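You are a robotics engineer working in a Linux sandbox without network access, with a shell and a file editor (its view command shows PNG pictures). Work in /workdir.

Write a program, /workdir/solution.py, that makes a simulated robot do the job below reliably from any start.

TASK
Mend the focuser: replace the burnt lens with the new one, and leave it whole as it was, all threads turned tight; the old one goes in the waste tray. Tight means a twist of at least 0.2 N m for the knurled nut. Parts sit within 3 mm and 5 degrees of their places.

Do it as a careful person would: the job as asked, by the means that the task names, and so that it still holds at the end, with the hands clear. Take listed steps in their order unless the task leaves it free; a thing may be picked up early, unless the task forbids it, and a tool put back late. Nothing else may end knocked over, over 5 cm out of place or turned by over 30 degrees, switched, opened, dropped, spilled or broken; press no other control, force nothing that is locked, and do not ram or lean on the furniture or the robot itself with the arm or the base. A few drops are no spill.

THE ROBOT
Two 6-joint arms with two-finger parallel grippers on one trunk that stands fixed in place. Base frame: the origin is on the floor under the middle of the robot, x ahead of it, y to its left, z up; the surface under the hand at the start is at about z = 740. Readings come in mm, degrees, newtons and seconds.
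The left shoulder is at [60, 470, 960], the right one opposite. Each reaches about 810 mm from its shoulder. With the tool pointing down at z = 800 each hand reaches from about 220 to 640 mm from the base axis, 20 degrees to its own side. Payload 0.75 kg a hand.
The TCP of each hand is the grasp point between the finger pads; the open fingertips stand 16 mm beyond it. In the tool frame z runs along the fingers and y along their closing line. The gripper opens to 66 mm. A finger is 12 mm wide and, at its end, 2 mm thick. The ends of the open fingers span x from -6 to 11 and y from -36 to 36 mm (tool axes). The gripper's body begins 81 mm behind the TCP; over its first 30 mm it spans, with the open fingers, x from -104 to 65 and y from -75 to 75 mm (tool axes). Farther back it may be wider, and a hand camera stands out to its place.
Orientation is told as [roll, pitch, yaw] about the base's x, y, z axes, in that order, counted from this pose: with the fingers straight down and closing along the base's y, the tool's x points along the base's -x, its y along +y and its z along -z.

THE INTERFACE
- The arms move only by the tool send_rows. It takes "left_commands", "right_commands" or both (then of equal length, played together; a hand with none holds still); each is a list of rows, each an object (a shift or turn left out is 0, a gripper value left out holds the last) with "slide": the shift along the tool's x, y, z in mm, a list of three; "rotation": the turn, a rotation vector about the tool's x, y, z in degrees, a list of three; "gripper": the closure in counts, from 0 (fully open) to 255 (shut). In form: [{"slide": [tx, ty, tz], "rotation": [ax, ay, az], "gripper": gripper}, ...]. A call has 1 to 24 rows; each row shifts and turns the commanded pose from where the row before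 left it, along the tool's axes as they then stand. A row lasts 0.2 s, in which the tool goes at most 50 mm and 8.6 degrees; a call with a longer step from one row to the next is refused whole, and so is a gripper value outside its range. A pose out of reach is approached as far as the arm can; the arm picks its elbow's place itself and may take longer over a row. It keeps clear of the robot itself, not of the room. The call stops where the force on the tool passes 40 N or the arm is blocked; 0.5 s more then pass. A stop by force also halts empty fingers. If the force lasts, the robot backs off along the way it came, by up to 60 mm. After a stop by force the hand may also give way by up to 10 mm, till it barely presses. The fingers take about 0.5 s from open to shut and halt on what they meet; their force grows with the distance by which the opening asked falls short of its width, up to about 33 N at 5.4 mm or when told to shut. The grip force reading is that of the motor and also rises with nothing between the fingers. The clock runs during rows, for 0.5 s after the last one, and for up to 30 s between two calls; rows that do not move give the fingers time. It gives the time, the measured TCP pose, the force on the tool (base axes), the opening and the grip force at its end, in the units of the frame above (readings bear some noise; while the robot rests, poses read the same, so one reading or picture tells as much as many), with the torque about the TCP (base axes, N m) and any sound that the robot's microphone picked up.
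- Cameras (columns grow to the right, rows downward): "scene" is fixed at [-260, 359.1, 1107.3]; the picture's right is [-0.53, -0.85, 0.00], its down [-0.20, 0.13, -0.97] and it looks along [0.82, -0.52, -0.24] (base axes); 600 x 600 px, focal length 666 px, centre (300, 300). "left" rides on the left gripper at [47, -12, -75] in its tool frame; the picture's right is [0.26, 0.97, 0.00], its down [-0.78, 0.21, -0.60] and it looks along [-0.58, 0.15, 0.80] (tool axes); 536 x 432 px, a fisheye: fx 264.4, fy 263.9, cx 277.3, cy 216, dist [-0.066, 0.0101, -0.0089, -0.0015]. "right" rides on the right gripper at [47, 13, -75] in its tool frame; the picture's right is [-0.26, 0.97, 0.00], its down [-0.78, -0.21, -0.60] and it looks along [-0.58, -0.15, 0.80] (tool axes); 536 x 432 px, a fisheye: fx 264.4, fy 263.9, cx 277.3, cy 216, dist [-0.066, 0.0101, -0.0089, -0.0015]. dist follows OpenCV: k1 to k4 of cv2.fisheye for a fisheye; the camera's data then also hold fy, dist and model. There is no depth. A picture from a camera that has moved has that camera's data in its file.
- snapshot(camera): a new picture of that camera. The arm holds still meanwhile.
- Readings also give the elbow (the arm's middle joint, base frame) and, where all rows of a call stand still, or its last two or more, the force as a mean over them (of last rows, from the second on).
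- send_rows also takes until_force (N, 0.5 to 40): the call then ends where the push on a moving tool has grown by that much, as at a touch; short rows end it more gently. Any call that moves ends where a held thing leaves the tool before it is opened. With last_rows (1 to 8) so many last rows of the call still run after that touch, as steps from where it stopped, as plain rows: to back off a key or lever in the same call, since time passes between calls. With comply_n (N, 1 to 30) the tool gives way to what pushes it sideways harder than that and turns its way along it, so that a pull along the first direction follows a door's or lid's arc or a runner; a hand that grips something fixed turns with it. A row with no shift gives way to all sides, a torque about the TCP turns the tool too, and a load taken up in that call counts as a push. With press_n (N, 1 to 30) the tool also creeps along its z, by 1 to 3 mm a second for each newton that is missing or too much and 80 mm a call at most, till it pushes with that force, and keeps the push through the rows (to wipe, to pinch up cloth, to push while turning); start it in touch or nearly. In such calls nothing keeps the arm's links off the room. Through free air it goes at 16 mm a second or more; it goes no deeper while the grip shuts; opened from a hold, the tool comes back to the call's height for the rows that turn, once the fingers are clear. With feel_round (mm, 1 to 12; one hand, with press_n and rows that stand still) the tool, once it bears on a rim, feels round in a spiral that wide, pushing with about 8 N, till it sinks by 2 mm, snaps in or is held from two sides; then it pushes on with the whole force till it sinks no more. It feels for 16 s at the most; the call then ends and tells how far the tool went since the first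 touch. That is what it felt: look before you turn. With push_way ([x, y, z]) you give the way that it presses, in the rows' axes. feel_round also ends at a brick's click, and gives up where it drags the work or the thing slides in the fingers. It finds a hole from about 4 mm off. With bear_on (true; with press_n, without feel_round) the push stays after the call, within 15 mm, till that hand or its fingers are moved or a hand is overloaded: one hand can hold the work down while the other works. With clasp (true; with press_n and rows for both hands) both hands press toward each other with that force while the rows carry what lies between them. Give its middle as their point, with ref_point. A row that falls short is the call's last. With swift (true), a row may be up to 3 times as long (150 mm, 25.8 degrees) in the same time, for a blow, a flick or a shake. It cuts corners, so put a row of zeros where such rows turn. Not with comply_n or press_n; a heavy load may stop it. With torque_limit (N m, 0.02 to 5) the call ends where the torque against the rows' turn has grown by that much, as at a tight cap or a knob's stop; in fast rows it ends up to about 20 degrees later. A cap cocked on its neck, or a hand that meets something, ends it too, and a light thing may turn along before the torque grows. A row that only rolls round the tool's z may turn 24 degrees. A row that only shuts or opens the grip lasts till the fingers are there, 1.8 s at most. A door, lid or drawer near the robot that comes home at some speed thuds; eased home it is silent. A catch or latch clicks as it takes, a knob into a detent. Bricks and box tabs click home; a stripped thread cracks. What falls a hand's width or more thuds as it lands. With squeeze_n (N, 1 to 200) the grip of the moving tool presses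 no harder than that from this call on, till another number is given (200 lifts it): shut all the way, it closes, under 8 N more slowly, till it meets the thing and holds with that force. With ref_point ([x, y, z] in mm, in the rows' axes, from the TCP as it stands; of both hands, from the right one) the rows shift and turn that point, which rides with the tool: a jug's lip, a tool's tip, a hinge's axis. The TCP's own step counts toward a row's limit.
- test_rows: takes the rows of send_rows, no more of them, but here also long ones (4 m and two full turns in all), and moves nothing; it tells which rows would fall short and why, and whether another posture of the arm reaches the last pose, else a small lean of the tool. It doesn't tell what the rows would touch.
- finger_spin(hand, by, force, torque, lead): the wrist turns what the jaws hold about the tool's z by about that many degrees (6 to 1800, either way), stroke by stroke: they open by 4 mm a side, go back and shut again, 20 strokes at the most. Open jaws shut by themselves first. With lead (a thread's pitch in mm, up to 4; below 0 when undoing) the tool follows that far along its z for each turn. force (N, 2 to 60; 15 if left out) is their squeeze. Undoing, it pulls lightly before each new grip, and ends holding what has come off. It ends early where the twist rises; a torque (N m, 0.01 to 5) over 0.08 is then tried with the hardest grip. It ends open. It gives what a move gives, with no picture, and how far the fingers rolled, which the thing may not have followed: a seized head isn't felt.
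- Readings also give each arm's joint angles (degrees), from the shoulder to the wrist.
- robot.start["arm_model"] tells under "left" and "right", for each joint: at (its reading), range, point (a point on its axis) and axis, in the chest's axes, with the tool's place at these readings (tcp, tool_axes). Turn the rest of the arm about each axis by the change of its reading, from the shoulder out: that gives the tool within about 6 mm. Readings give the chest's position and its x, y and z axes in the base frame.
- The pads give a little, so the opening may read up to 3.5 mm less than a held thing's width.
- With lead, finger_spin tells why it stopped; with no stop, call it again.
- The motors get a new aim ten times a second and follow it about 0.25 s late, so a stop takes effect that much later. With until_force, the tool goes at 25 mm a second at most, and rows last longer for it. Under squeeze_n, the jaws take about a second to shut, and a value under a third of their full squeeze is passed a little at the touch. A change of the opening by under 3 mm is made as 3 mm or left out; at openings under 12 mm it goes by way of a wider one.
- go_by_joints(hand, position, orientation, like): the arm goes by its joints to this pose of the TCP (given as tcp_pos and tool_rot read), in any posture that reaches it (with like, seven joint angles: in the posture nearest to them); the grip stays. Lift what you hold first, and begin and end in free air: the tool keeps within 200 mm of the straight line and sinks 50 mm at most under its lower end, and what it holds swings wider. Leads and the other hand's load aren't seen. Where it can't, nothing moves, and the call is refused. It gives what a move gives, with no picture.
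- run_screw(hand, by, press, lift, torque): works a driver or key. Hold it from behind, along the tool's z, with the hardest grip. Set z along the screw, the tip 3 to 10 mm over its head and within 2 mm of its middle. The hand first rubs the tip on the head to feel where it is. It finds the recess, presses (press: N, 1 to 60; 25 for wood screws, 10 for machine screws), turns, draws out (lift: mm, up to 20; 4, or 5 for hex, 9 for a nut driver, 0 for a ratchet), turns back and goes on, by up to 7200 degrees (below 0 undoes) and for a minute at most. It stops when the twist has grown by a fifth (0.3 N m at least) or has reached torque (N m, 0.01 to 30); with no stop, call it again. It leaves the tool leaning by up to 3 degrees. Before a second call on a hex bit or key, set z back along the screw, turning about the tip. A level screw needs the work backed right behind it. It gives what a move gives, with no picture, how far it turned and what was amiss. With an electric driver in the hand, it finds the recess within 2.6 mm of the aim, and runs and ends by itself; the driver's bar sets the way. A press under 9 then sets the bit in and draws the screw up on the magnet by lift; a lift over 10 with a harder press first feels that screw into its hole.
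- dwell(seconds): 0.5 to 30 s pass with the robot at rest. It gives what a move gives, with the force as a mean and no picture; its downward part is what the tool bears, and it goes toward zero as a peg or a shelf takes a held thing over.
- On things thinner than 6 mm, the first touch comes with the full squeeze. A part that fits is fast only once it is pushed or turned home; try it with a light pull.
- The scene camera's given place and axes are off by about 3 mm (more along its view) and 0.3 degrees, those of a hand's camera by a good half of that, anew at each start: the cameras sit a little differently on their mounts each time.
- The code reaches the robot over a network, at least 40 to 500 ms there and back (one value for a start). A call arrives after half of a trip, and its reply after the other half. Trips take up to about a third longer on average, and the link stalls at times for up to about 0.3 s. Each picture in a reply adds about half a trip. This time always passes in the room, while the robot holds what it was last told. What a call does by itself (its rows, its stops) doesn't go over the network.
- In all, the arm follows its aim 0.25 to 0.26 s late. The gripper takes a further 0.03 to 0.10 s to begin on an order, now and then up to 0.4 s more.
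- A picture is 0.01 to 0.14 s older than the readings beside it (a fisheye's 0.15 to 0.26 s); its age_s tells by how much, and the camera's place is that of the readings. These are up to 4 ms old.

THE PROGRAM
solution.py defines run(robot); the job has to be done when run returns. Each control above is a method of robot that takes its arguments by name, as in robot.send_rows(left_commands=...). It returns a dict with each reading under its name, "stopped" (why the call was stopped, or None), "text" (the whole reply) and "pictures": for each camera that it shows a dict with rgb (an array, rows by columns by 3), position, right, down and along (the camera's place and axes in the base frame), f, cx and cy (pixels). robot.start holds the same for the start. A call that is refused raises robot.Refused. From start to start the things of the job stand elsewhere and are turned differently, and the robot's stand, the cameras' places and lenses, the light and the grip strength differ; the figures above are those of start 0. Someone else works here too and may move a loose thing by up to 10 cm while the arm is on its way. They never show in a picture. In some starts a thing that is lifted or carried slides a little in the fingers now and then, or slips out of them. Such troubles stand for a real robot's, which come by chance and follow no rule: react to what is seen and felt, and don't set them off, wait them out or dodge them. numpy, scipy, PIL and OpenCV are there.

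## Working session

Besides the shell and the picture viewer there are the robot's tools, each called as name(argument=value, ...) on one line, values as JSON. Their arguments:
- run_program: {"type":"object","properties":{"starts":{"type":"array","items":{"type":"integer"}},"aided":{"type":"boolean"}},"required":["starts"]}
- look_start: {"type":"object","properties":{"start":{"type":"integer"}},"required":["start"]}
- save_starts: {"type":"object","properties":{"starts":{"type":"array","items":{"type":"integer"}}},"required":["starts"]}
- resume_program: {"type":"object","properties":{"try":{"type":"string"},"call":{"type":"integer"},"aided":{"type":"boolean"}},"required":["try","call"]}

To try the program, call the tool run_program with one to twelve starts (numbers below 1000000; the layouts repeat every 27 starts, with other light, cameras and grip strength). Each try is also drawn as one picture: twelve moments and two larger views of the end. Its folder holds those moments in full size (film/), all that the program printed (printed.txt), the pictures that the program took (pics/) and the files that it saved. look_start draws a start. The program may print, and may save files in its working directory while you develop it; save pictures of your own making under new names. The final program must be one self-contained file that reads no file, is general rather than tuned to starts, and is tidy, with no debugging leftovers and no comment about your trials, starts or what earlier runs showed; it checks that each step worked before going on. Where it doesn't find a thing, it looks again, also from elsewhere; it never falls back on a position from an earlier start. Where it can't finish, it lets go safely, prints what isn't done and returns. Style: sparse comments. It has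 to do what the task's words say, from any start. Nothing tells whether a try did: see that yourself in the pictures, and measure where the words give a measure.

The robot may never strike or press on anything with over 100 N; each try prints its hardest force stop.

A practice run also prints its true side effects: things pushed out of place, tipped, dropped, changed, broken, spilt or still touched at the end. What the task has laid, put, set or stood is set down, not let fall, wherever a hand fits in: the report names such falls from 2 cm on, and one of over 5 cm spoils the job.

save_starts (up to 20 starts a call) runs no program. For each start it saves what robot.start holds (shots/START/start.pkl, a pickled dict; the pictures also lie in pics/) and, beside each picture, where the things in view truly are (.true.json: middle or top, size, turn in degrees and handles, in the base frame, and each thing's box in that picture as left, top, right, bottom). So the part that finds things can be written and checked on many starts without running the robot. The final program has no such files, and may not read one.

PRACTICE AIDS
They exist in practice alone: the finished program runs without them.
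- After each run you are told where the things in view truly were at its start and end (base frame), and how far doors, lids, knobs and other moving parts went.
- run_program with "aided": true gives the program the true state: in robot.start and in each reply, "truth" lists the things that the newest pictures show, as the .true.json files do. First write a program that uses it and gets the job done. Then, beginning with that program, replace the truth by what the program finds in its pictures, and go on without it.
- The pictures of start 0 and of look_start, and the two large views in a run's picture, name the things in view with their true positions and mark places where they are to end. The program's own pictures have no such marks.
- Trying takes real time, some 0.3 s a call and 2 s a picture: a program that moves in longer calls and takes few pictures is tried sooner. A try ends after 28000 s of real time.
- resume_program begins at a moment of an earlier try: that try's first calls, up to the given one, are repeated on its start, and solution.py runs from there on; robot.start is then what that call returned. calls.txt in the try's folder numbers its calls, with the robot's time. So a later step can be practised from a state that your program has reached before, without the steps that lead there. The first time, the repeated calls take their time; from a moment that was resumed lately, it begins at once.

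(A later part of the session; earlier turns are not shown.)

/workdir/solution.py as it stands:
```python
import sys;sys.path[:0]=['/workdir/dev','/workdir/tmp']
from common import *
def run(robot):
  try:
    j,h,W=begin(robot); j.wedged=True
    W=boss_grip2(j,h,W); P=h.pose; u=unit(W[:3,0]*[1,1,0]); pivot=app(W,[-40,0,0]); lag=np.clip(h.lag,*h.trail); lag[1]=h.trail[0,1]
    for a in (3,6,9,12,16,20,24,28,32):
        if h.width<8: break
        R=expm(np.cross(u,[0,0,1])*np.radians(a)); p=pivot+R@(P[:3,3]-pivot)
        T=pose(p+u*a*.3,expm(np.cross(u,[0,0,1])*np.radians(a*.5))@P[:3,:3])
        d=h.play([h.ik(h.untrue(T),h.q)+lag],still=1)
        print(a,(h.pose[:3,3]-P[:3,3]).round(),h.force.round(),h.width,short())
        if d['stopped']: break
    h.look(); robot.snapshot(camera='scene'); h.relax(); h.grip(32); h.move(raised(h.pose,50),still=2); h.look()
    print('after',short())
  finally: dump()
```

run_program(starts=[0,21,5,25,15], aided=true)

```text
start 0: the program ran to its end; ended at 53 s after 31 calls; force stops 0; side effects: none; picture: runs/028_start0/film.png
truly, at the start (base frame, mm): service stand middle [530.0, -252.0, 805.0], turned -89.0 degrees; collimator middle [528.0, -254.0, 774.0], turned -89.0 degrees; spacer block middle [529.0, -253.0, 793.0], turned -89.0 degrees; lens middle [492.0, -330.0, 752.0], turned -43.0 degrees; cover glass middle [531.0, -250.0, 828.0], turned -89.0 degrees; nozzle plate middle [532.0, -248.0, 852.0], turned -89.0 degrees; knurled nut middle [531.0, -202.0, 851.0], turned -89.0 degrees; knurled nut middle [533.0, -293.0, 859.0], turned -89.0 degrees; burnt lens middle [530.0, -251.0, 812.0], turned -89.0 degrees; waste tray top [397.0, 6.0, 744.0], turned 107.0 degrees; waste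 tray middle [397.0, 6.0, 755.0], turned 107.0 degrees; cylinder barrel middle [245.0, 290.0, 765.0], turned -81.0 degrees
truly, at the end (base frame, mm): service stand middle [532.0, -249.0, 805.0], turned -88.0 degrees; collimator middle [530.0, -252.0, 774.0], turned -88.0 degrees; spacer block middle [531.0, -250.0, 793.0], turned -88.0 degrees; lens middle [495.0, -328.0, 752.0], turned -42.0 degrees; cover glass middle [533.0, -247.0, 828.0], turned -88.0 degrees; nozzle plate middle [534.0, -245.0, 852.0], turned -88.0 degrees; knurled nut middle [533.0, -199.0, 851.0], turned -88.0 degrees; knurled nut middle [535.0, -291.0, 859.0], turned -88.0 degrees; burnt lens middle [532.0, -248.0, 812.0], turned -88.0 degrees; waste tray top [397.0, 6.0, 744.0], turned 107.0 degrees; cylinder barrel middle [245.0, 290.0, 765.0], turned -81.0 degrees; waste tray middle [397.0, 6.0, 755.0], turned 107.0 degrees
begin S [530, -252, 805] -89 5 L [ 77. -39.] [740, 764] 46 10
grasp (0, 12, -10) [10. 20.] [[35.0, -0.0, 13.0], [65.0, 1.0, 5.0]]
met False 0.67 boss z 21.5 [ 0.91 -0.88 -0.62] grip 21.8 S z8 t5 L [ 77 -38] top23 y47 t8
3 [1. 0. 7.] [-0.  0.  0.] 0.0 S z8 t5 L [ 78 -40] top24 y46 t10
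after S z8 t5 L [ 78 -40] top24 y46 t10

start 21: the program ran to its end; ended at 52 s after 39 calls; force stops 0; side effects: none; picture: runs/028_start21/film.png
truly, at the start (base frame, mm): service stand middle [535.0, -231.0, 800.0], turned -74.0 degrees; collimator middle [533.0, -231.0, 769.0], turned -74.0 degrees; spacer block middle [534.0, -231.0, 788.0], turned -74.0 degrees; lens middle [495.0, -298.0, 754.0], turned -104.0 degrees; cover glass middle [536.0, -230.0, 823.0], turned -74.0 degrees; nozzle plate middle [538.0, -230.0, 846.0], turned -74.0 degrees; knurled nut middle [525.0, -186.0, 850.0], turned -74.0 degrees; knurled nut middle [551.0, -274.0, 850.0], turned -74.0 degrees; burnt lens middle [535.0, -230.0, 807.0], turned -74.0 degrees; waste tray top [505.0, -17.0, 744.0], turned 167.0 degrees; waste tray middle [505.0, -17.0, 755.0], turned 167.0 degrees; cylinder barrel middle [295.0, 240.0, 765.0], turned -81.0 degrees; leaflet middle [770.0, -58.0, 873.0], turned -93.0 degrees
truly, at the end (base frame, mm): service stand middle [537.0, -227.0, 800.0], turned -78.0 degrees; collimator middle [535.0, -228.0, 769.0], turned -78.0 degrees; spacer block middle [536.0, -227.0, 788.0], turned -78.0 degrees; lens middle [493.0, -294.0, 754.0], turned -106.0 degrees; cover glass middle [538.0, -227.0, 823.0], turned -78.0 degrees; nozzle plate middle [540.0, -227.0, 846.0], turned -78.0 degrees; knurled nut middle [530.0, -182.0, 850.0], turned -77.0 degrees; knurled nut middle [550.0, -272.0, 850.0], turned -77.0 degrees; burnt lens middle [537.0, -227.0, 807.0], turned -78.0 degrees; waste tray top [505.0, -17.0, 744.0], turned 167.0 degrees; cylinder barrel middle [295.0, 240.0, 765.0], turned -81.0 degrees; waste tray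 middle [505.0, -17.0, 755.0], turned 167.0 degrees; leaflet middle [770.0, -58.0, 873.0], turned -93.0 degrees
begin S [535, -231, 800] -74 3 L [ 53. -57.] [740, 769] -30 6
grasp (0, 12, 0) [ 4. 25.] [[35.0, -0.0, 13.0], [65.0, 0.0, 3.0]]
met False 0.62 boss z 27.2 [ 0.02  0.24 -0.79] grip 23.2 S z4 t4 L [ 54 -58] top29 y-29 t6
3 [-0.  1.  2.] [ 4.  2. -9.] 23.0 S z3 t4 L [ 55 -57] top30 y-29 t7
6 [-3.  2.  2.] [  3.   4. -12.] 22.4 S z4 t4 L [ 55 -58] top30 y-29 t7
9 [-6.  4.  4.] [  2.   4. -16.] 22.1 S z4 t4 L [ 56 -58] top30 y-28 t7
12 [-7.  5.  6.] [  1.   5. -17.] 21.9 S z4 t5 L [ 55 -58] top33 y-28 t8
16 [-5.  6. 11.] [ -1.   2. -16.] 21.6 S z6 t7 L [ 56 -60] top39 y-28 t10
20 [-4.  8. 18.] [ -1.   0. -16.] 21.6 S z8 t10 L [ 55 -62] top47 y-27 t13
24 [-2.  9. 24.] [ -2.  -1. -14.] 21.6 S z10 t13 L [ 56 -63] top53 y-27 t15
28 [-1. 10. 31.] [ -5.  -2. -14.] 21.3 S z12 t16 L [ 56 -66] top62 y-27 t18
32 [ 1. 12. 38.] [ -5.  -5. -13.] 21.3 S z15 t20 L [ 55 -67] top70 y-26 t22
after S z3 t3 L [ 56 -57] top29 y-28 t6

start 5: the program ran to its end; ended at 46 s after 30 calls; force stops 0; side effects: none; picture: runs/028_start5/film.png
truly, at the start (base frame, mm): service stand middle [545.0, -122.0, 801.0], turned -77.0 degrees; collimator middle [544.0, -123.0, 770.0], turned -77.0 degrees; spacer block middle [545.0, -123.0, 789.0], turned -77.0 degrees; lens middle [519.0, -185.0, 756.0], turned -114.0 degrees; cover glass middle [546.0, -121.0, 824.0], turned -77.0 degrees; nozzle plate middle [547.0, -120.0, 848.0], turned -77.0 degrees; knurled nut middle [536.0, -76.0, 850.0], turned -77.0 degrees; knurled nut middle [558.0, -165.0, 852.0], turned -77.0 degrees; burnt lens middle [545.0, -122.0, 808.0], turned -77.0 degrees; waste tray top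 [560.0, 330.0, 744.0], turned -90.0 degrees; cylinder barrel middle [295.0, 390.0, 765.0], turned -81.0 degrees; waste tray middle [560.0, 330.0, 755.0], turned -90.0 degrees
truly, at the end (base frame, mm): service stand middle [547.0, -112.0, 802.0], turned -78.0 degrees; collimator middle [546.0, -113.0, 771.0], turned -78.0 degrees; spacer block middle [547.0, -112.0, 790.0], turned -78.0 degrees; lens middle [520.0, -175.0, 756.0], turned -115.0 degrees; cover glass middle [548.0, -111.0, 825.0], turned -78.0 degrees; nozzle plate middle [549.0, -110.0, 848.0], turned -78.0 degrees; knurled nut middle [540.0, -65.0, 850.0], turned -78.0 degrees; knurled nut middle [559.0, -154.0, 854.0], turned -78.0 degrees; burnt lens middle [548.0, -111.0, 809.0], turned -78.0 degrees; waste tray top [560.0, 330.0, 744.0], turned -90.0 degrees; cylinder barrel middle [295.0, 390.0, 765.0], turned -81.0 degrees; leaflet middle [811.0, 2.0, 873.0], turned -72.0 degrees; waste tray middle [560.0, 330.0, 755.0], turned -90.0 degrees
begin S [545, -122, 801] -77 3 L [ 56. -40.] [739, 772] -37 8
grasp (0, 18, 0) [ 6. 23.] [[35.0, 0.0, 13.0], [63.0, -0.0, -1.0]]
met False 0.67 boss z 27.4 [ 1.75  0.69 -1.65] grip 23.2 S z5 t3 L [ 54 -40] top28 y-37 t6
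3 [ 0. -3.  5.] [-0. -2. -0.] 0.0 S z5 t2 L [ 54 -40] top26 y-37 t5
after S z5 t4 L [ 57 -41] top33 y-37 t8

start 25: the program ran to its end; ended at 45 s after 29 calls; force stops 0; side effects: none; picture: runs/028_start25/film.png
truly, at the start (base frame, mm): service stand middle [408.0, -119.0, 799.0], turned -63.0 degrees; collimator middle [409.0, -118.0, 768.0], turned -63.0 degrees; spacer block middle [408.0, -119.0, 787.0], turned -63.0 degrees; lens middle [470.0, -163.0, 753.0], turned -74.0 degrees; cover glass middle [407.0, -119.0, 822.0], turned -63.0 degrees; nozzle plate middle [406.0, -120.0, 846.0], turned -63.0 degrees; knurled nut middle [385.0, -79.0, 849.0], turned -63.0 degrees; knurled nut middle [427.0, -161.0, 849.0], turned -63.0 degrees; burnt lens middle [407.0, -119.0, 806.0], turned -63.0 degrees; waste tray top [458.0, 160.0, 744.0], turned -59.0 degrees; waste tray middle [458.0, 160.0, 755.0], turned -59.0 degrees; cylinder barrel middle [245.0, 390.0, 765.0], turned -81.0 degrees
truly, at the end (base frame, mm): service stand middle [387.0, -121.0, 800.0], turned -52.0 degrees; collimator middle [389.0, -120.0, 769.0], turned -52.0 degrees; spacer block middle [388.0, -120.0, 788.0], turned -52.0 degrees; lens middle [463.0, -151.0, 753.0], turned -60.0 degrees; cover glass middle [386.0, -122.0, 823.0], turned -52.0 degrees; nozzle plate middle [385.0, -122.0, 846.0], turned -52.0 degrees; knurled nut middle [356.0, -87.0, 850.0], turned -52.0 degrees; knurled nut middle [413.0, -159.0, 850.0], turned -52.0 degrees; burnt lens middle [387.0, -121.0, 807.0], turned -52.0 degrees; waste tray top [458.0, 160.0, 744.0], turned -59.0 degrees; cylinder barrel middle [245.0, 390.0, 765.0], turned -81.0 degrees; leaflet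 middle [795.0, -28.0, 873.0], turned -87.0 degrees; waste tray middle [458.0, 160.0, 755.0], turned -59.0 degrees
begin S [408, -119, 799] -63 3 L [67. 35.] [739, 767] -11 6
grasp (0, 12, 10) [ 9. 27.] [[35.0, 0.0, 13.0], [65.0, -1.0, 4.0]]
met False 0.86 boss z 19.6 [ 0.86 -0.16 -1.42] grip 0.0 S z3 t4 L [69 40] top26 y-9 t8
after S z3 t3 L [70 41] top27 y-8 t6

start 15: the program ran to its end; ended at 42 s after 29 calls; force stops 1, the hardest at 40 N; side effects: none; picture: runs/028_start15/film.png
truly, at the start (base frame, mm): service stand middle [496.0, -287.0, 797.0], turned -86.0 degrees; collimator middle [497.0, -287.0, 766.0], turned -86.0 degrees; spacer block middle [496.0, -287.0, 785.0], turned -86.0 degrees; lens middle [566.0, -350.0, 751.0], turned -75.0 degrees; cover glass middle [496.0, -287.0, 820.0], turned -86.0 degrees; nozzle plate middle [496.0, -287.0, 844.0], turned -86.0 degrees; knurled nut middle [492.0, -241.0, 847.0], turned -86.0 degrees; knurled nut middle [499.0, -333.0, 847.0], turned -86.0 degrees; burnt lens middle [496.0, -287.0, 804.0], turned -86.0 degrees; waste tray top [569.0, 13.0, 744.0], turned -95.0 degrees; cylinder barrel middle [345.0, 240.0, 765.0], turned -81.0 degrees; waste tray middle [569.0, 13.0, 755.0], turned -95.0 degrees
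truly, at the end (base frame, mm): service stand middle [484.0, -284.0, 800.0], turned -75.0 degrees; collimator middle [486.0, -283.0, 769.0], turned -75.0 degrees; spacer block middle [485.0, -283.0, 788.0], turned -75.0 degrees; lens middle [569.0, -333.0, 754.0], turned -68.0 degrees; cover glass middle [483.0, -284.0, 823.0], turned -75.0 degrees; nozzle plate middle [482.0, -284.0, 846.0], turned -75.0 degrees; knurled nut middle [470.0, -240.0, 850.0], turned -75.0 degrees; knurled nut middle [494.0, -329.0, 850.0], turned -75.0 degrees; burnt lens middle [484.0, -284.0, 807.0], turned -75.0 degrees; waste tray top [569.0, 13.0, 744.0], turned -95.0 degrees; cylinder barrel middle [345.0, 240.0, 765.0], turned -81.0 degrees; leaflet middle [842.0, -161.0, 873.0], turned -71.0 degrees; waste tray middle [569.0, 13.0, 755.0], turned -95.0 degrees
begin S [496, -287, 797] -86 0 L [68. 65.] [739, 764] 11 6
grasp (0, 12, 0) [ 4. 37.] [[35.0, 0.0, 13.0], [65.0, -0.0, 4.0]]
met False 0.67 boss z 21.9 [ 1.09 -1.74 -3.68] grip 0.0 S z3 t3 L [70 68] top29 y7 t7
after S z3 t3 L [69 69] top30 y7 t8
```

```bash
cd /workdir; ls runs/028_start21/pics | grep png; python3 - <<'E'
import cv2,numpy as np,glob
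fs=sorted(glob.glob('/workdir/runs/028_start21/pics/*_scene.png'))[-1]; a=cv2.imread(fs)
rs=sorted(glob.glob('/workdir/runs/028_start21/pics/*_right.png'))
g=lambda im:(255*(im/255.)**.55).astype(np.uint8)
cv2.imwrite('/workdir/tmp/a.png',np.hstack([cv2.resize(g(a),(864,864),interpolation=cv2.INTER_CUBIC),cv2.resize(g(cv2.imread(rs[-2])),None,fx=2,fy=2,interpolation=cv2.INTER_CUBIC)]))
E
```

```text
000_left.png
000_right.png
000_scene.png
005_right.png
007_right.png
010_right.png
012_right.png
018_right.png
020_right.png
041_right.png
042_scene.png
046_right.png
```

View /workdir/tmp/a.png

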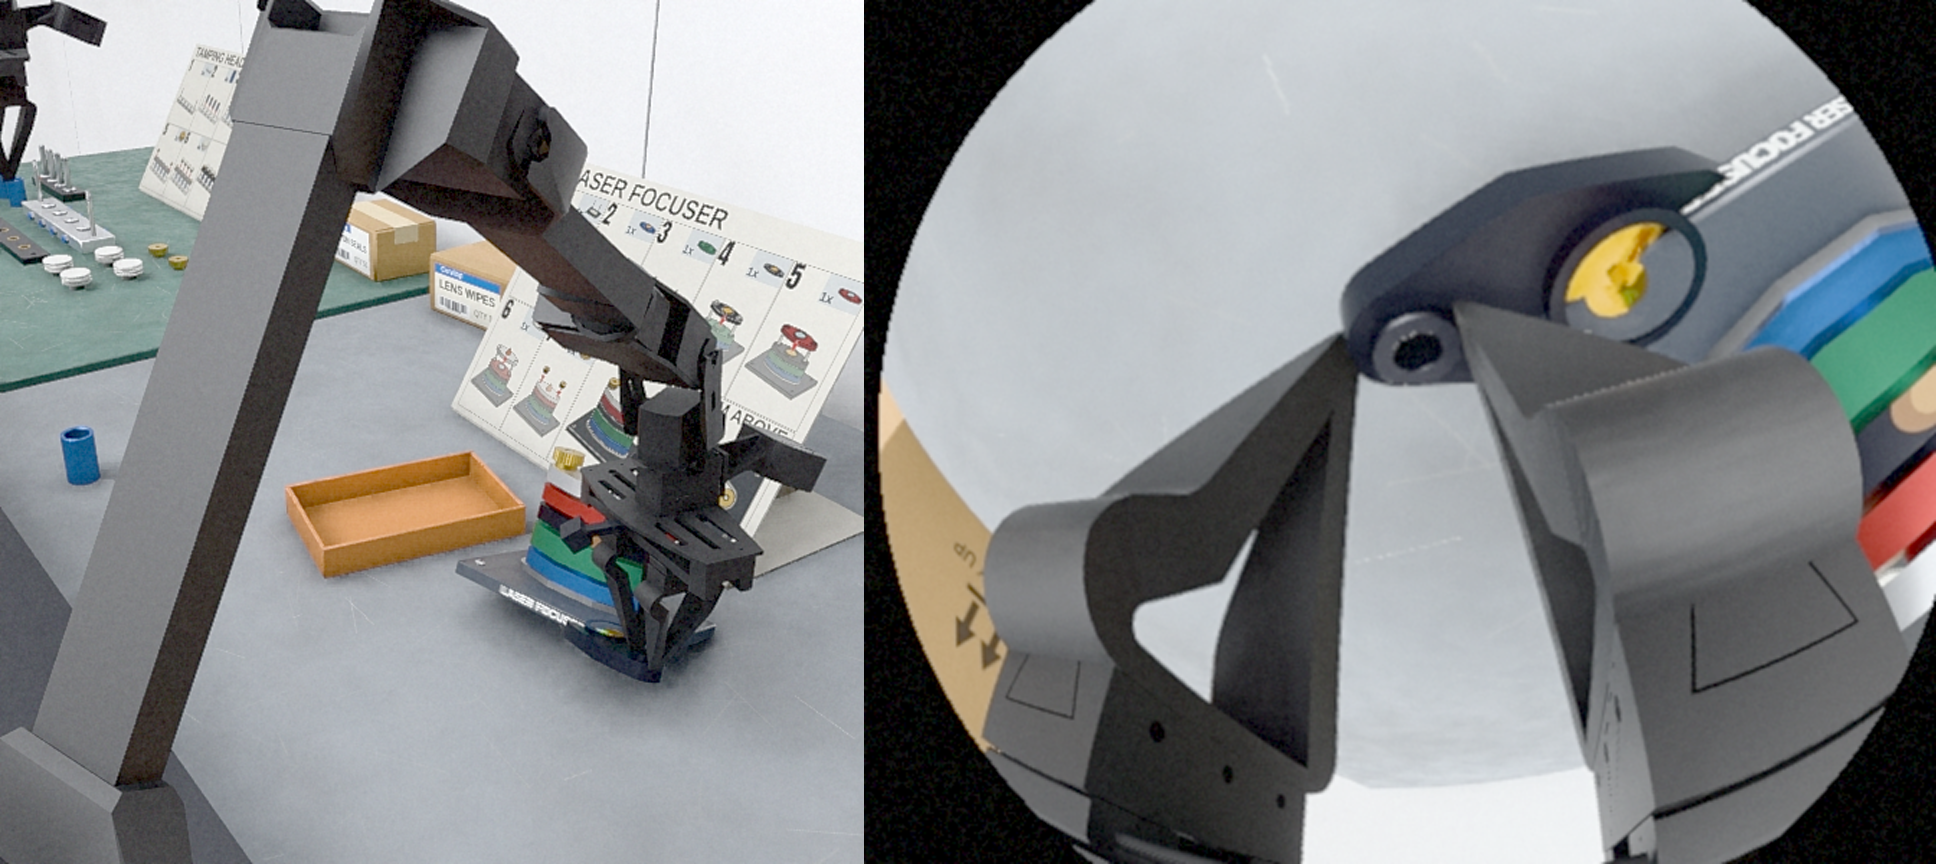

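```bash
cd /workdir; wc -l dev/*.py tmp/common.py solution.py; cat dev/vis.py dev/models.py
```

```text
   32 dev/dbg.py
  178 dev/hand.py
  250 dev/job.py
   31 dev/kin.py
   84 dev/models.py
  189 dev/vis.py
  117 tmp/common.py
   16 solution.py
  897 total
import cv2
import numpy as np
from scipy.spatial import ConvexHull
from scipy.spatial.transform import Rotation

def expm(v): return Rotation.from_rotvec(v).as_matrix()
def logm(R): return Rotation.from_matrix(R).as_rotvec()
def pose(p=(0,0,0),R=None):
    T=np.eye(4); T[:3,3]=p
    if R is not None: T[:3,:3]=R
    return T
def inv(T): return pose(-T[:3,:3].T@T[:3,3],T[:3,:3].T)
def app(T,P): return np.asarray(P,float)@T[:3,:3].T+T[:3,3]
def rz(a): return expm([0,0,np.radians(a)])
def unit(v): return v/np.maximum(np.linalg.norm(v,axis=-1,keepdims=True),1e-9)
def ortho(R):
    u,_,v=np.linalg.svd(R); return u@v

class View:
    def __init__(s,pic):
        s.rgb=pic['rgb']; s.h,s.w=s.rgb.shape[:2]
        s.f=np.array([pic['f'],pic.get('fy',pic['f'])]); s.c=np.array([pic['cx'],pic['cy']])-0.5
        s.k=np.array(pic['dist']) if 'dist' in pic else None
        s.T=pose(pic['position'],ortho(np.array([pic['right'],pic['down'],pic['along']]).T))
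        s.img=cv2.GaussianBlur(s.rgb.astype(np.float32),(0,0),0.7)
    def bend(s,t):
        q=t*t; return t*(1+q*(s.k[0]+q*(s.k[1]+q*(s.k[2]+q*s.k[3]))))
    def project(s,P):
        if s.k is None: return P[...,:2]/np.maximum(P[...,2:],1e-6)*s.f+s.c
        r=np.maximum(np.hypot(P[...,0],P[...,1]),1e-9)
        t=np.minimum(np.arctan2(r,P[...,2]),1.35)
        return P[...,:2]*(s.bend(t)/r)[...,None]*s.f+s.c
    def rays(s,uv):
        m=(np.asarray(uv,float)-s.c)/s.f
        if s.k is None: return unit(np.concatenate([m,np.ones_like(m[...,:1])],-1))
        r=np.maximum(np.linalg.norm(m,axis=-1),1e-9)
        g=np.linspace(0,1.35,400); t=np.interp(r,s.bend(g),g)
        return np.concatenate([m*(np.sin(t)/r)[...,None],np.cos(t)[...,None]],-1)
    def inside(s,uv,m=3):
        ok=(uv[...,0]>m)&(uv[...,0]<s.w-1-m)&(uv[...,1]>m)&(uv[...,1]<s.h-1-m)
        return ok if s.k is None else ok&(np.linalg.norm(uv-s.c,axis=-1)<264-m)
    def sample(s,uv,img=None):
        uv=np.asarray(uv,np.float32); sh=uv.shape[:-1]
        uv=uv.reshape(sh[0],-1,2)
        return cv2.remap(s.img if img is None else img,uv,None,cv2.INTER_LINEAR,borderMode=cv2.BORDER_REPLICATE).reshape(sh+(-1,))

class Solid:
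    """Convex solid between two rings of points; top and side have a colour each."""
    def __init__(s,lo,hi,top,side,step=3.0,weight=1.0,rims=(1,1),upright=True):
        s.top,s.side=np.array(top,float),np.array(side,float); s.weight=weight
        n=len(lo); nx=np.roll(np.arange(n),-1); mid=(lo.mean(0)+hi.mean(0))/2
        N=unit(np.cross(lo[nx]-lo+hi[nx]-hi,hi-lo+hi[nx]-lo[nx]))
        N*=np.sign(((lo-mid)*N).sum(1))[:,None]
        N=np.vstack([N,[0,0,-1],[0,0,1]])
        s.N=N; s.D=(np.vstack([lo,hi])@N.T).max(0)
        s.mid=mid; s.rad=np.linalg.norm(np.vstack([lo,hi])-mid,axis=1).max()
        E=[]
        for i in range(n):
            if rims[0]: E.append((lo[i],lo[nx[i]],i,n,True))
            if rims[1]: E.append((hi[i],hi[nx[i]],i,n+1,True))
            if upright: E.append((lo[i],hi[i],i,i-1 if i else n-1,False))
        P,T,F,S,L=[],[],[],[],[]
        for a,b,fa,fb,rim in E:
            l=np.linalg.norm(b-a); k=max(1,int(round(l/step)))
            for u in (np.arange(k)+.5)/k:
                P.append(a+(b-a)*u);T.append((b-a)/max(l,1e-9));F.append((fa,fb));S.append(rim);L.append(l/k)
        s.P,s.Tn,s.F,s.rim,s.len=np.array(P).reshape(-1,3),np.array(T).reshape(-1,3),np.array(F,int).reshape(-1,2),np.array(S,bool),np.array(L)
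    def edges(s,eye):
        front=(s.N@eye-s.D>0)[s.F]
        return np.flatnonzero((front[:,0]!=front[:,1])|(front[:,0]&front[:,1]&s.rim))
    def hit(s,eye,d):
        t=np.full(len(d),np.inf); face=np.zeros(len(d),int)
        m=s.mid-eye; along=d@m
        i=np.flatnonzero((m@m-along**2<s.rad**2)&(along>-s.rad))
        if len(i):
            den=d[i]@s.N.T; den[np.abs(den)<1e-9]=1e-9
            q=(s.D-s.N@eye)/den
            qin=np.where(den<0,q,-np.inf); f=qin.argmax(1); tin=qin.max(1)
            ok=(tin<np.where(den>0,q,np.inf).min(1))&(tin>0)
            t[i[ok]]=tin[ok]; face[i[ok]]=f[ok]
        return t,face

def ring(xy,z): return np.c_[xy,np.full(len(xy),float(z))]
def circle(r,x=0,y=0,n=24):
    a=(np.arange(n)+.5)*2*np.pi/n; r=r/np.cos(np.pi/n)
    return np.c_[x+r*np.cos(a),y+r*np.sin(a)]
def prism(xy,z0,z1,top,side,**kw): return Solid(ring(xy,z0),ring(xy,z1),top,side,**kw)
def box(hx,hy): return np.array([[hx,hy],[-hx,hy],[-hx,-hy],[hx,-hy]],float)
def outline(r,fx,fy):
    c=np.array([46.,0]); v=np.array([fx,fy])-c
    a=np.arctan2(v[1],v[0])-np.arccos(r/np.linalg.norm(v))
    t=np.linspace(-a,a,11)
    half=np.vstack([[fx,-fy],c+r*1.005*np.c_[np.cos(t),np.sin(t)],[fx,fy]])
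    return np.vstack([half,-half])

TABLE=np.array([178.,182,188])
def cast(scene,d):
    """scene: (solids, pose in the camera) pairs. Gives depth, colour and owner along each ray."""
    depth=np.full(len(d),np.inf); col=np.tile(TABLE,(len(d),1)); who=np.full(len(d),-1)
    for k,(solids,T) in enumerate(scene):
        eye=inv(T)[:3,3]; dl=d@T[:3,:3]
        for so in solids:
            t,f=so.hit(eye,dl); m=t<depth
            if m.any():
                depth[m]=t[m]; who[m]=k
                col[m]=np.where((f[m]==len(so.N)-1)[:,None],so.top,so.side)
    return depth,col,who

def edge_points(view,solids,T,others=(),blind=(),gap=2.0,contrast=28):
    eye=inv(T)[:3,3]
    idx=[so.edges(eye) for so in solids]
    P=np.vstack([so.P[i] for so,i in zip(solids,idx)]); Tn=np.vstack([so.Tn[i] for so,i in zip(solids,idx)])
    W=np.concatenate([so.weight*so.len[i] for so,i in zip(solids,idx)])
    ids=np.concatenate([np.c_[np.full(len(i),k),i] for k,i in enumerate(idx)])
    Pc=app(T,P); uv=view.project(Pc); t=(view.project(app(T,P+.1*Tn))-uv)/.1
    W=np.minimum(W*np.linalg.norm(t,axis=1)/4,2); n=unit(t)[:,::-1]*[1,-1]
    r=np.linalg.norm(Pc,axis=1); scene=[(solids,T)]+list(others)
    k=np.flatnonzero(view.inside(uv,6)&(W>0.02))
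    k=k[cast(scene,Pc[k]/r[k,None])[0]>r[k]-1.0]
    side=[view.rays(uv[k]+sg*gap*n[k]) for sg in (-1,1)]
    a,b=[cast(scene,d)[1] for d in side]
    ok=np.linalg.norm(b-a,axis=1)>contrast
    if blind:
        for sg in (-1,1):
            ok&=cast(blind,view.rays(uv[k]+sg*3*n[k]))[2]<0
    k=k[ok]
    return dict(P=P[k],uv=uv[k],n=n[k],w=W[k],a=a[ok],b=b[ok],ids=ids[k])

def find_edges(view,e,reach):
    s=np.arange(-reach-1.5,reach+1.51,.5)
    prof=view.sample(e['uv'][:,None]+s[None,:,None]*e['n'][:,None])
    dc=e['b']-e['a']; g=np.einsum('nsc,nc->ns',prof[:,4:]-prof[:,:-4],unit(dc)); s=s[2:-2]
    peak=(g[:,1:-1]>=g[:,:-2])&(g[:,1:-1]>g[:,2:])
    cap=.45*np.linalg.norm(dc,axis=1)[:,None]
    sc=np.where(peak,np.minimum(g[:,1:-1],cap)*np.exp(-.5*(s[1:-1]/reach)**2)+.05*g[:,1:-1],-1)
    i=sc.argmax(1)+1; r=np.arange(len(i)); g0,g1,g2=g[r,i-1],g[r,i],g[r,i+1]
    off=s[i]+.25*(g0-g2)/np.minimum(g0-2*g1+g2,-1e-6)
    good=(sc.max(1)>0)&(g1>np.maximum(7,.2*cap[:,0]))
    return np.where(good,off,0),good*np.clip(g1/35,0,1)

def nudge(T,x): return T@pose(x[:3],expm(x[3:6]))
def fit(view,solids,T,others=(),blind=(),prior=None,reaches=(8,5,3,2.5,2.5)):
    """Edge fit of a pose in the camera. prior: (pose, six sigmas in the object's axes)."""
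    for reach in reaches:
        e=edge_points(view,solids,T,others,blind)
        if len(e['P'])<8: return T,0.,None
        off,q=find_edges(view,e,reach)
        target=(e['uv']*e['n']).sum(1)+off
        pol=np.clip((e['b']-e['a']).sum(1)/150,-1,1); bias=0.
        res=lambda T:(view.project(app(T,e['P']))*e['n']).sum(1)-target
        for it in range(4):
            r0=res(T); J=np.array([(res(nudge(T,np.eye(6)[j]*1e-3))-r0)/1e-3 for j in range(6)]+[pol]).T
            r=r0+bias*pol
            c=max(.5,reach/(2+it*1.5)); w=e['w']*q/(1+(r/c)**2)**2
            H=(J.T*w)@J; b=(J.T*w)@r
            H[6,6]+=1/.3**2; b[6]+=bias/.3**2
            D=inv(prior[0])@T if prior else np.eye(4); sg=np.array(prior[1] if prior else [100]*3+[1]*3,float)
            H[:6,:6]+=np.diag(1/sg**2); b[:6]+=np.r_[D[:3,3],logm(D[:3,:3])]/sg**2
            x=-np.linalg.solve(H,b); T=nudge(T,x); bias+=x[6]
    r=res(T)+bias*pol
    e.update(r=r,q=q,target=target,pol=pol,bias=bias,cov=np.linalg.inv(H)[:6,:6],wr=w)
    return T,float((e['w']*(q>0)*(np.abs(r)<1)).sum()/e['w'].sum()),e

def shift_search(view,solids,T,others=(),blind=(),span=40,top=1):
    """Turns the line of sight so that the model's edges meet those of the picture."""
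    e=edge_points(view,solids,T,others,blind)
    if len(e['P'])<8: return [T]
    k=slice(None,None,max(1,len(e['P'])//250))
    img=cv2.GaussianBlur(view.img,(0,0),1.5)
    g=np.arange(-span,span+1,2.); S=np.stack(np.meshgrid(g,g),-1).reshape(-1,2)
    uv=e['uv'][k][:,None]+S; n=e['n'][k][:,None]*2.5; dc=(e['b']-e['a'])[k]
    d=np.einsum('nsc,nc->ns',view.sample(uv+n,img)-view.sample(uv-n,img),unit(dc))
    sc=(np.clip(d/(.5*np.linalg.norm(dc,axis=1)[:,None]),-.5,1)*e['w'][k][:,None]).sum(0)
    c=e['uv'].mean(0); out=[]
    for _ in range(top):
        best=S[sc.argmax()]; sc[np.linalg.norm(S-best,axis=1)<8]=-np.inf
        out.append(pose(R=expm(np.cross(view.rays(c),view.rays(c+best))))@T)
    return out

def draw(view,es,scale=2,crop=None):
    im=cv2.resize(view.rgb[:,:,::-1],None,fx=scale,fy=scale,interpolation=cv2.INTER_CUBIC)
    im=(255*(im/255.)**.8).astype(np.uint8)
    for e in es:
        if e is None: continue
        for i,uv in enumerate(e['uv']):
            good='r' in e and e['q'][i]>0 and abs(e['r'][i])<1
            cv2.circle(im,tuple(int(round(((v+.5)*scale-.5)*16)) for v in uv),16,(0,200,0) if good else (255,0,255),-1,cv2.LINE_AA,4)
    if crop: im=im[int(crop[1]*scale):int(crop[3]*scale),int(crop[0]*scale):int(crop[2]*scale)]
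    return im
from vis import *
MR=ortho(np.array([[-.256,-.7757,-.5769],[.9667,-.2055,-.1526],[0,-.5968,.8024]]))
def mount(s):
    if s=='right': return pose([47.2,12.6,-76],MR)
    return pose([47.2,-12.6,-76],np.diag([1,-1,1])@MR@np.diag([-1,1,1]))
DARK=(50,50,50)
def fingers(w):
    out=[]
    for sg in (-1,1):
        f=lambda q:np.array([[x,sg*(w/2+y)] for x,y in q])
        tip=ring(f([(7.75,0),(-1.76,0),(-1.76,3),(7.75,3)]),15.85)
        mid=ring(f([(15.34,3.5),(-14.5,3.5),(-14.5,17.4),(15.34,17.4)]),-20)
        out.append(Solid(mid,tip,DARK,DARK))
        out.append(Solid(ring(f([(28,7.5),(-33,7.5),(-33,30),(28,30)]),-72),mid,DARK,DARK))
        out.append(prism(f([(28,6),(10,6),(10,28),(28,28)]),-72,-33,DARK,DARK))
    return out
def finger_edges(w):
    A0,A,B,C,D=np.array([[7.75,0,15.85],[7.75,3,15.85],[-1.76,0,15.85],[-21.63,5.46,-40],[15.34,17.37,-20]])
    P,T=[],[]
    for sg in (-1,1):
        for a,b,us in ((A0,B,np.linspace(.2,.8,8)),(B,C,np.linspace(.04,.9,20)),(D,A,np.linspace(.35,.94,14))):
            P.append((a+(b-a)*us[:,None]+[0,w/2,0])*[1,sg,1]); T.append(np.tile((b-a)*[sg,1,sg],(len(us),1)))
    return np.vstack(P),unit(np.vstack(T))
def fit_mount(view,side,w,M):
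    P,T=finger_edges(w); M0=mount(side)
    for reach in (14,8,4,3):
        uv=view.project(app(inv(M),P)); n=unit(view.project(app(inv(M),P+.1*T))-uv)[:,::-1]*[-1,1]
        off,q=find_edges(view,dict(uv=uv,n=n,a=np.full((len(P),3),40.),b=np.full((len(P),3),170.)),reach)
        target=(uv*n).sum(1)+off
        res=lambda d:(view.project(app(inv(M),P-d))*n).sum(1)-target
        for it in range(4):
            r=res(np.zeros(3)); J=np.array([(res(d*.01)-r)/.01 for d in np.eye(3)]).T
            wt=q/(1+(r/(reach/(2+2*it)))**2)**2
            M=pose(-np.linalg.solve((J.T*wt)@J+np.eye(3)*.05,(J.T*wt)@r+.05*(M[:3,3]-M0[:3,3])))@M
    return M,float(np.mean((q>0)&(np.abs(res(np.zeros(3)))<.6)))

COL=dict(base=((100,103,115),(70,73,85)),ped=((200,200,205),(150,150,155)),blue=((70,120,210),(90,115,180)),green=((40,150,90),(40,95,65)),burnt=((65,65,78),(40,40,48)),lens=((65,65,78),(40,40,48)),red=((200,50,45),(125,40,40)),white=((238,236,238),(165,167,175)),gold=((235,195,105),(190,160,85)),copper=((220,130,80),(220,135,90)),tray=((225,125,55),(200,100,40)),steel=((235,235,235),(200,200,200)))
def disc(r,x,y,z,col,n=12,**kw): return prism(circle(r,x,y,n),z-.05,z+.02,col,col,rims=(0,1),upright=False,**kw)
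OUT=outline(13,20,24.1)
def nut_model(x=0,z=0,hole=True):
    S=[prism(circle(12.3,x),z+5,z+14,*COL['gold'],rims=(1,1))]
    if hole: S.append(disc(3.9,x,0,z+14,(90,75,50)))
    return S
GLASS=dict(green=(70,70,20),burnt=(125,85,45),lens=(215,175,60),red=(170,200,215))
def plate_model(kind,z=0,weight=1,details=True):
    th=18 if kind=='green' else 12
    S=[prism(OUT,z,z+th,*COL[kind],weight=weight)]
    if not details: return S
    if kind=='lens': S+=[disc(4.4,x,0,z+th+4,(15,15,18),weight=weight) for x in (-46,46)]
    if kind=='white': S.append(Solid(ring(circle(11.3),z+12),ring(circle(3.4),z+31),*COL['copper'],weight=weight*.5))
    else: S.append(disc(15.6,0,0,z+th+4,GLASS[kind],24,weight=weight*.3))
    return S
SEAT=dict(blue=18,green=34,burnt=56,lens=56,red=72,white=88)
POST=113.5
def stand_model(stack,nuts):
    S=[prism(box(85,60),0,13,*COL['base'],step=5,weight=.15)]
    for x in (-1,1):
        for y in (-1,1): S.append(prism(circle(3.8,x*72.1,y*47.1,12),13,14.3,*COL['steel'],upright=False,weight=3))
    for kind in stack: S+=plate_model(kind,SEAT[kind],kind==stack[-1],kind==stack[-1])
    for x in (-1,1):
        if x in nuts: S+=nut_model(46*x,100+nuts[x],False)
        else: S.append(prism(circle(3.9,46*x,0,12),SEAT[stack[-1]]+12,POST,*COL['steel'],weight=0))
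    return S

def hull_points(side,w):
    P=[(x,sg*(w/2+y),z) for z,xs,ys in ((15.8,(-2,8),(0,3)),(0,(-8,11),(1,9)),(-20,(-15,16),(3,18)),(-40,(-27,0,28),(5,25)),(-68,(-20,20),(7,27))) for x in xs for y in ys for sg in (-1,1)]
    P+=[(x,y,-68) for x in (-19,0,19) for y in np.linspace(-76,76,11)]
    P+=[(x,y*(1 if side=='right' else -1),z) for x,z in ((35,-76),(52,-64),(66,-74)) for y in (2,23)]
    P+=[(x,y,z) for x,z in ((-35,-82),(-65,-108),(-97,-96),(-106,-116)) for y in (-23,0,23)]
    return np.array(P,float)
def block(T,hx,hy,r,top): return inv(T),np.array([hx,hy]),r,top
def clearance(P,blocks):
    least=np.inf
    for C,half,r,top in blocks:
        Q=app(C,P); d=np.abs(Q[:,:2])-half
        side=np.linalg.norm(np.maximum(d,0),axis=1)+np.minimum(d.max(1),0)-r
        least=min(least,np.maximum(side,Q[:,2]-top).min())
    return least
def stack_blocks(W): return [block(W,46,0,13,114),block(W,18,0,25,104),block(W,0,0,11,119)]
def part_blocks(name,W):
    if 'nut' in name: return [block(W,0,0,13,14)]
    return [block(W,46,0,13,16),block(W,18,0,25,16),block(W,0,0,11,31 if name=='white' else 16)]
def part_model(name): return nut_model() if 'nut' in name else plate_model(name)
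def tray_model(): return [prism(box(95,60),0,30,*COL['tray'],step=5)]
```

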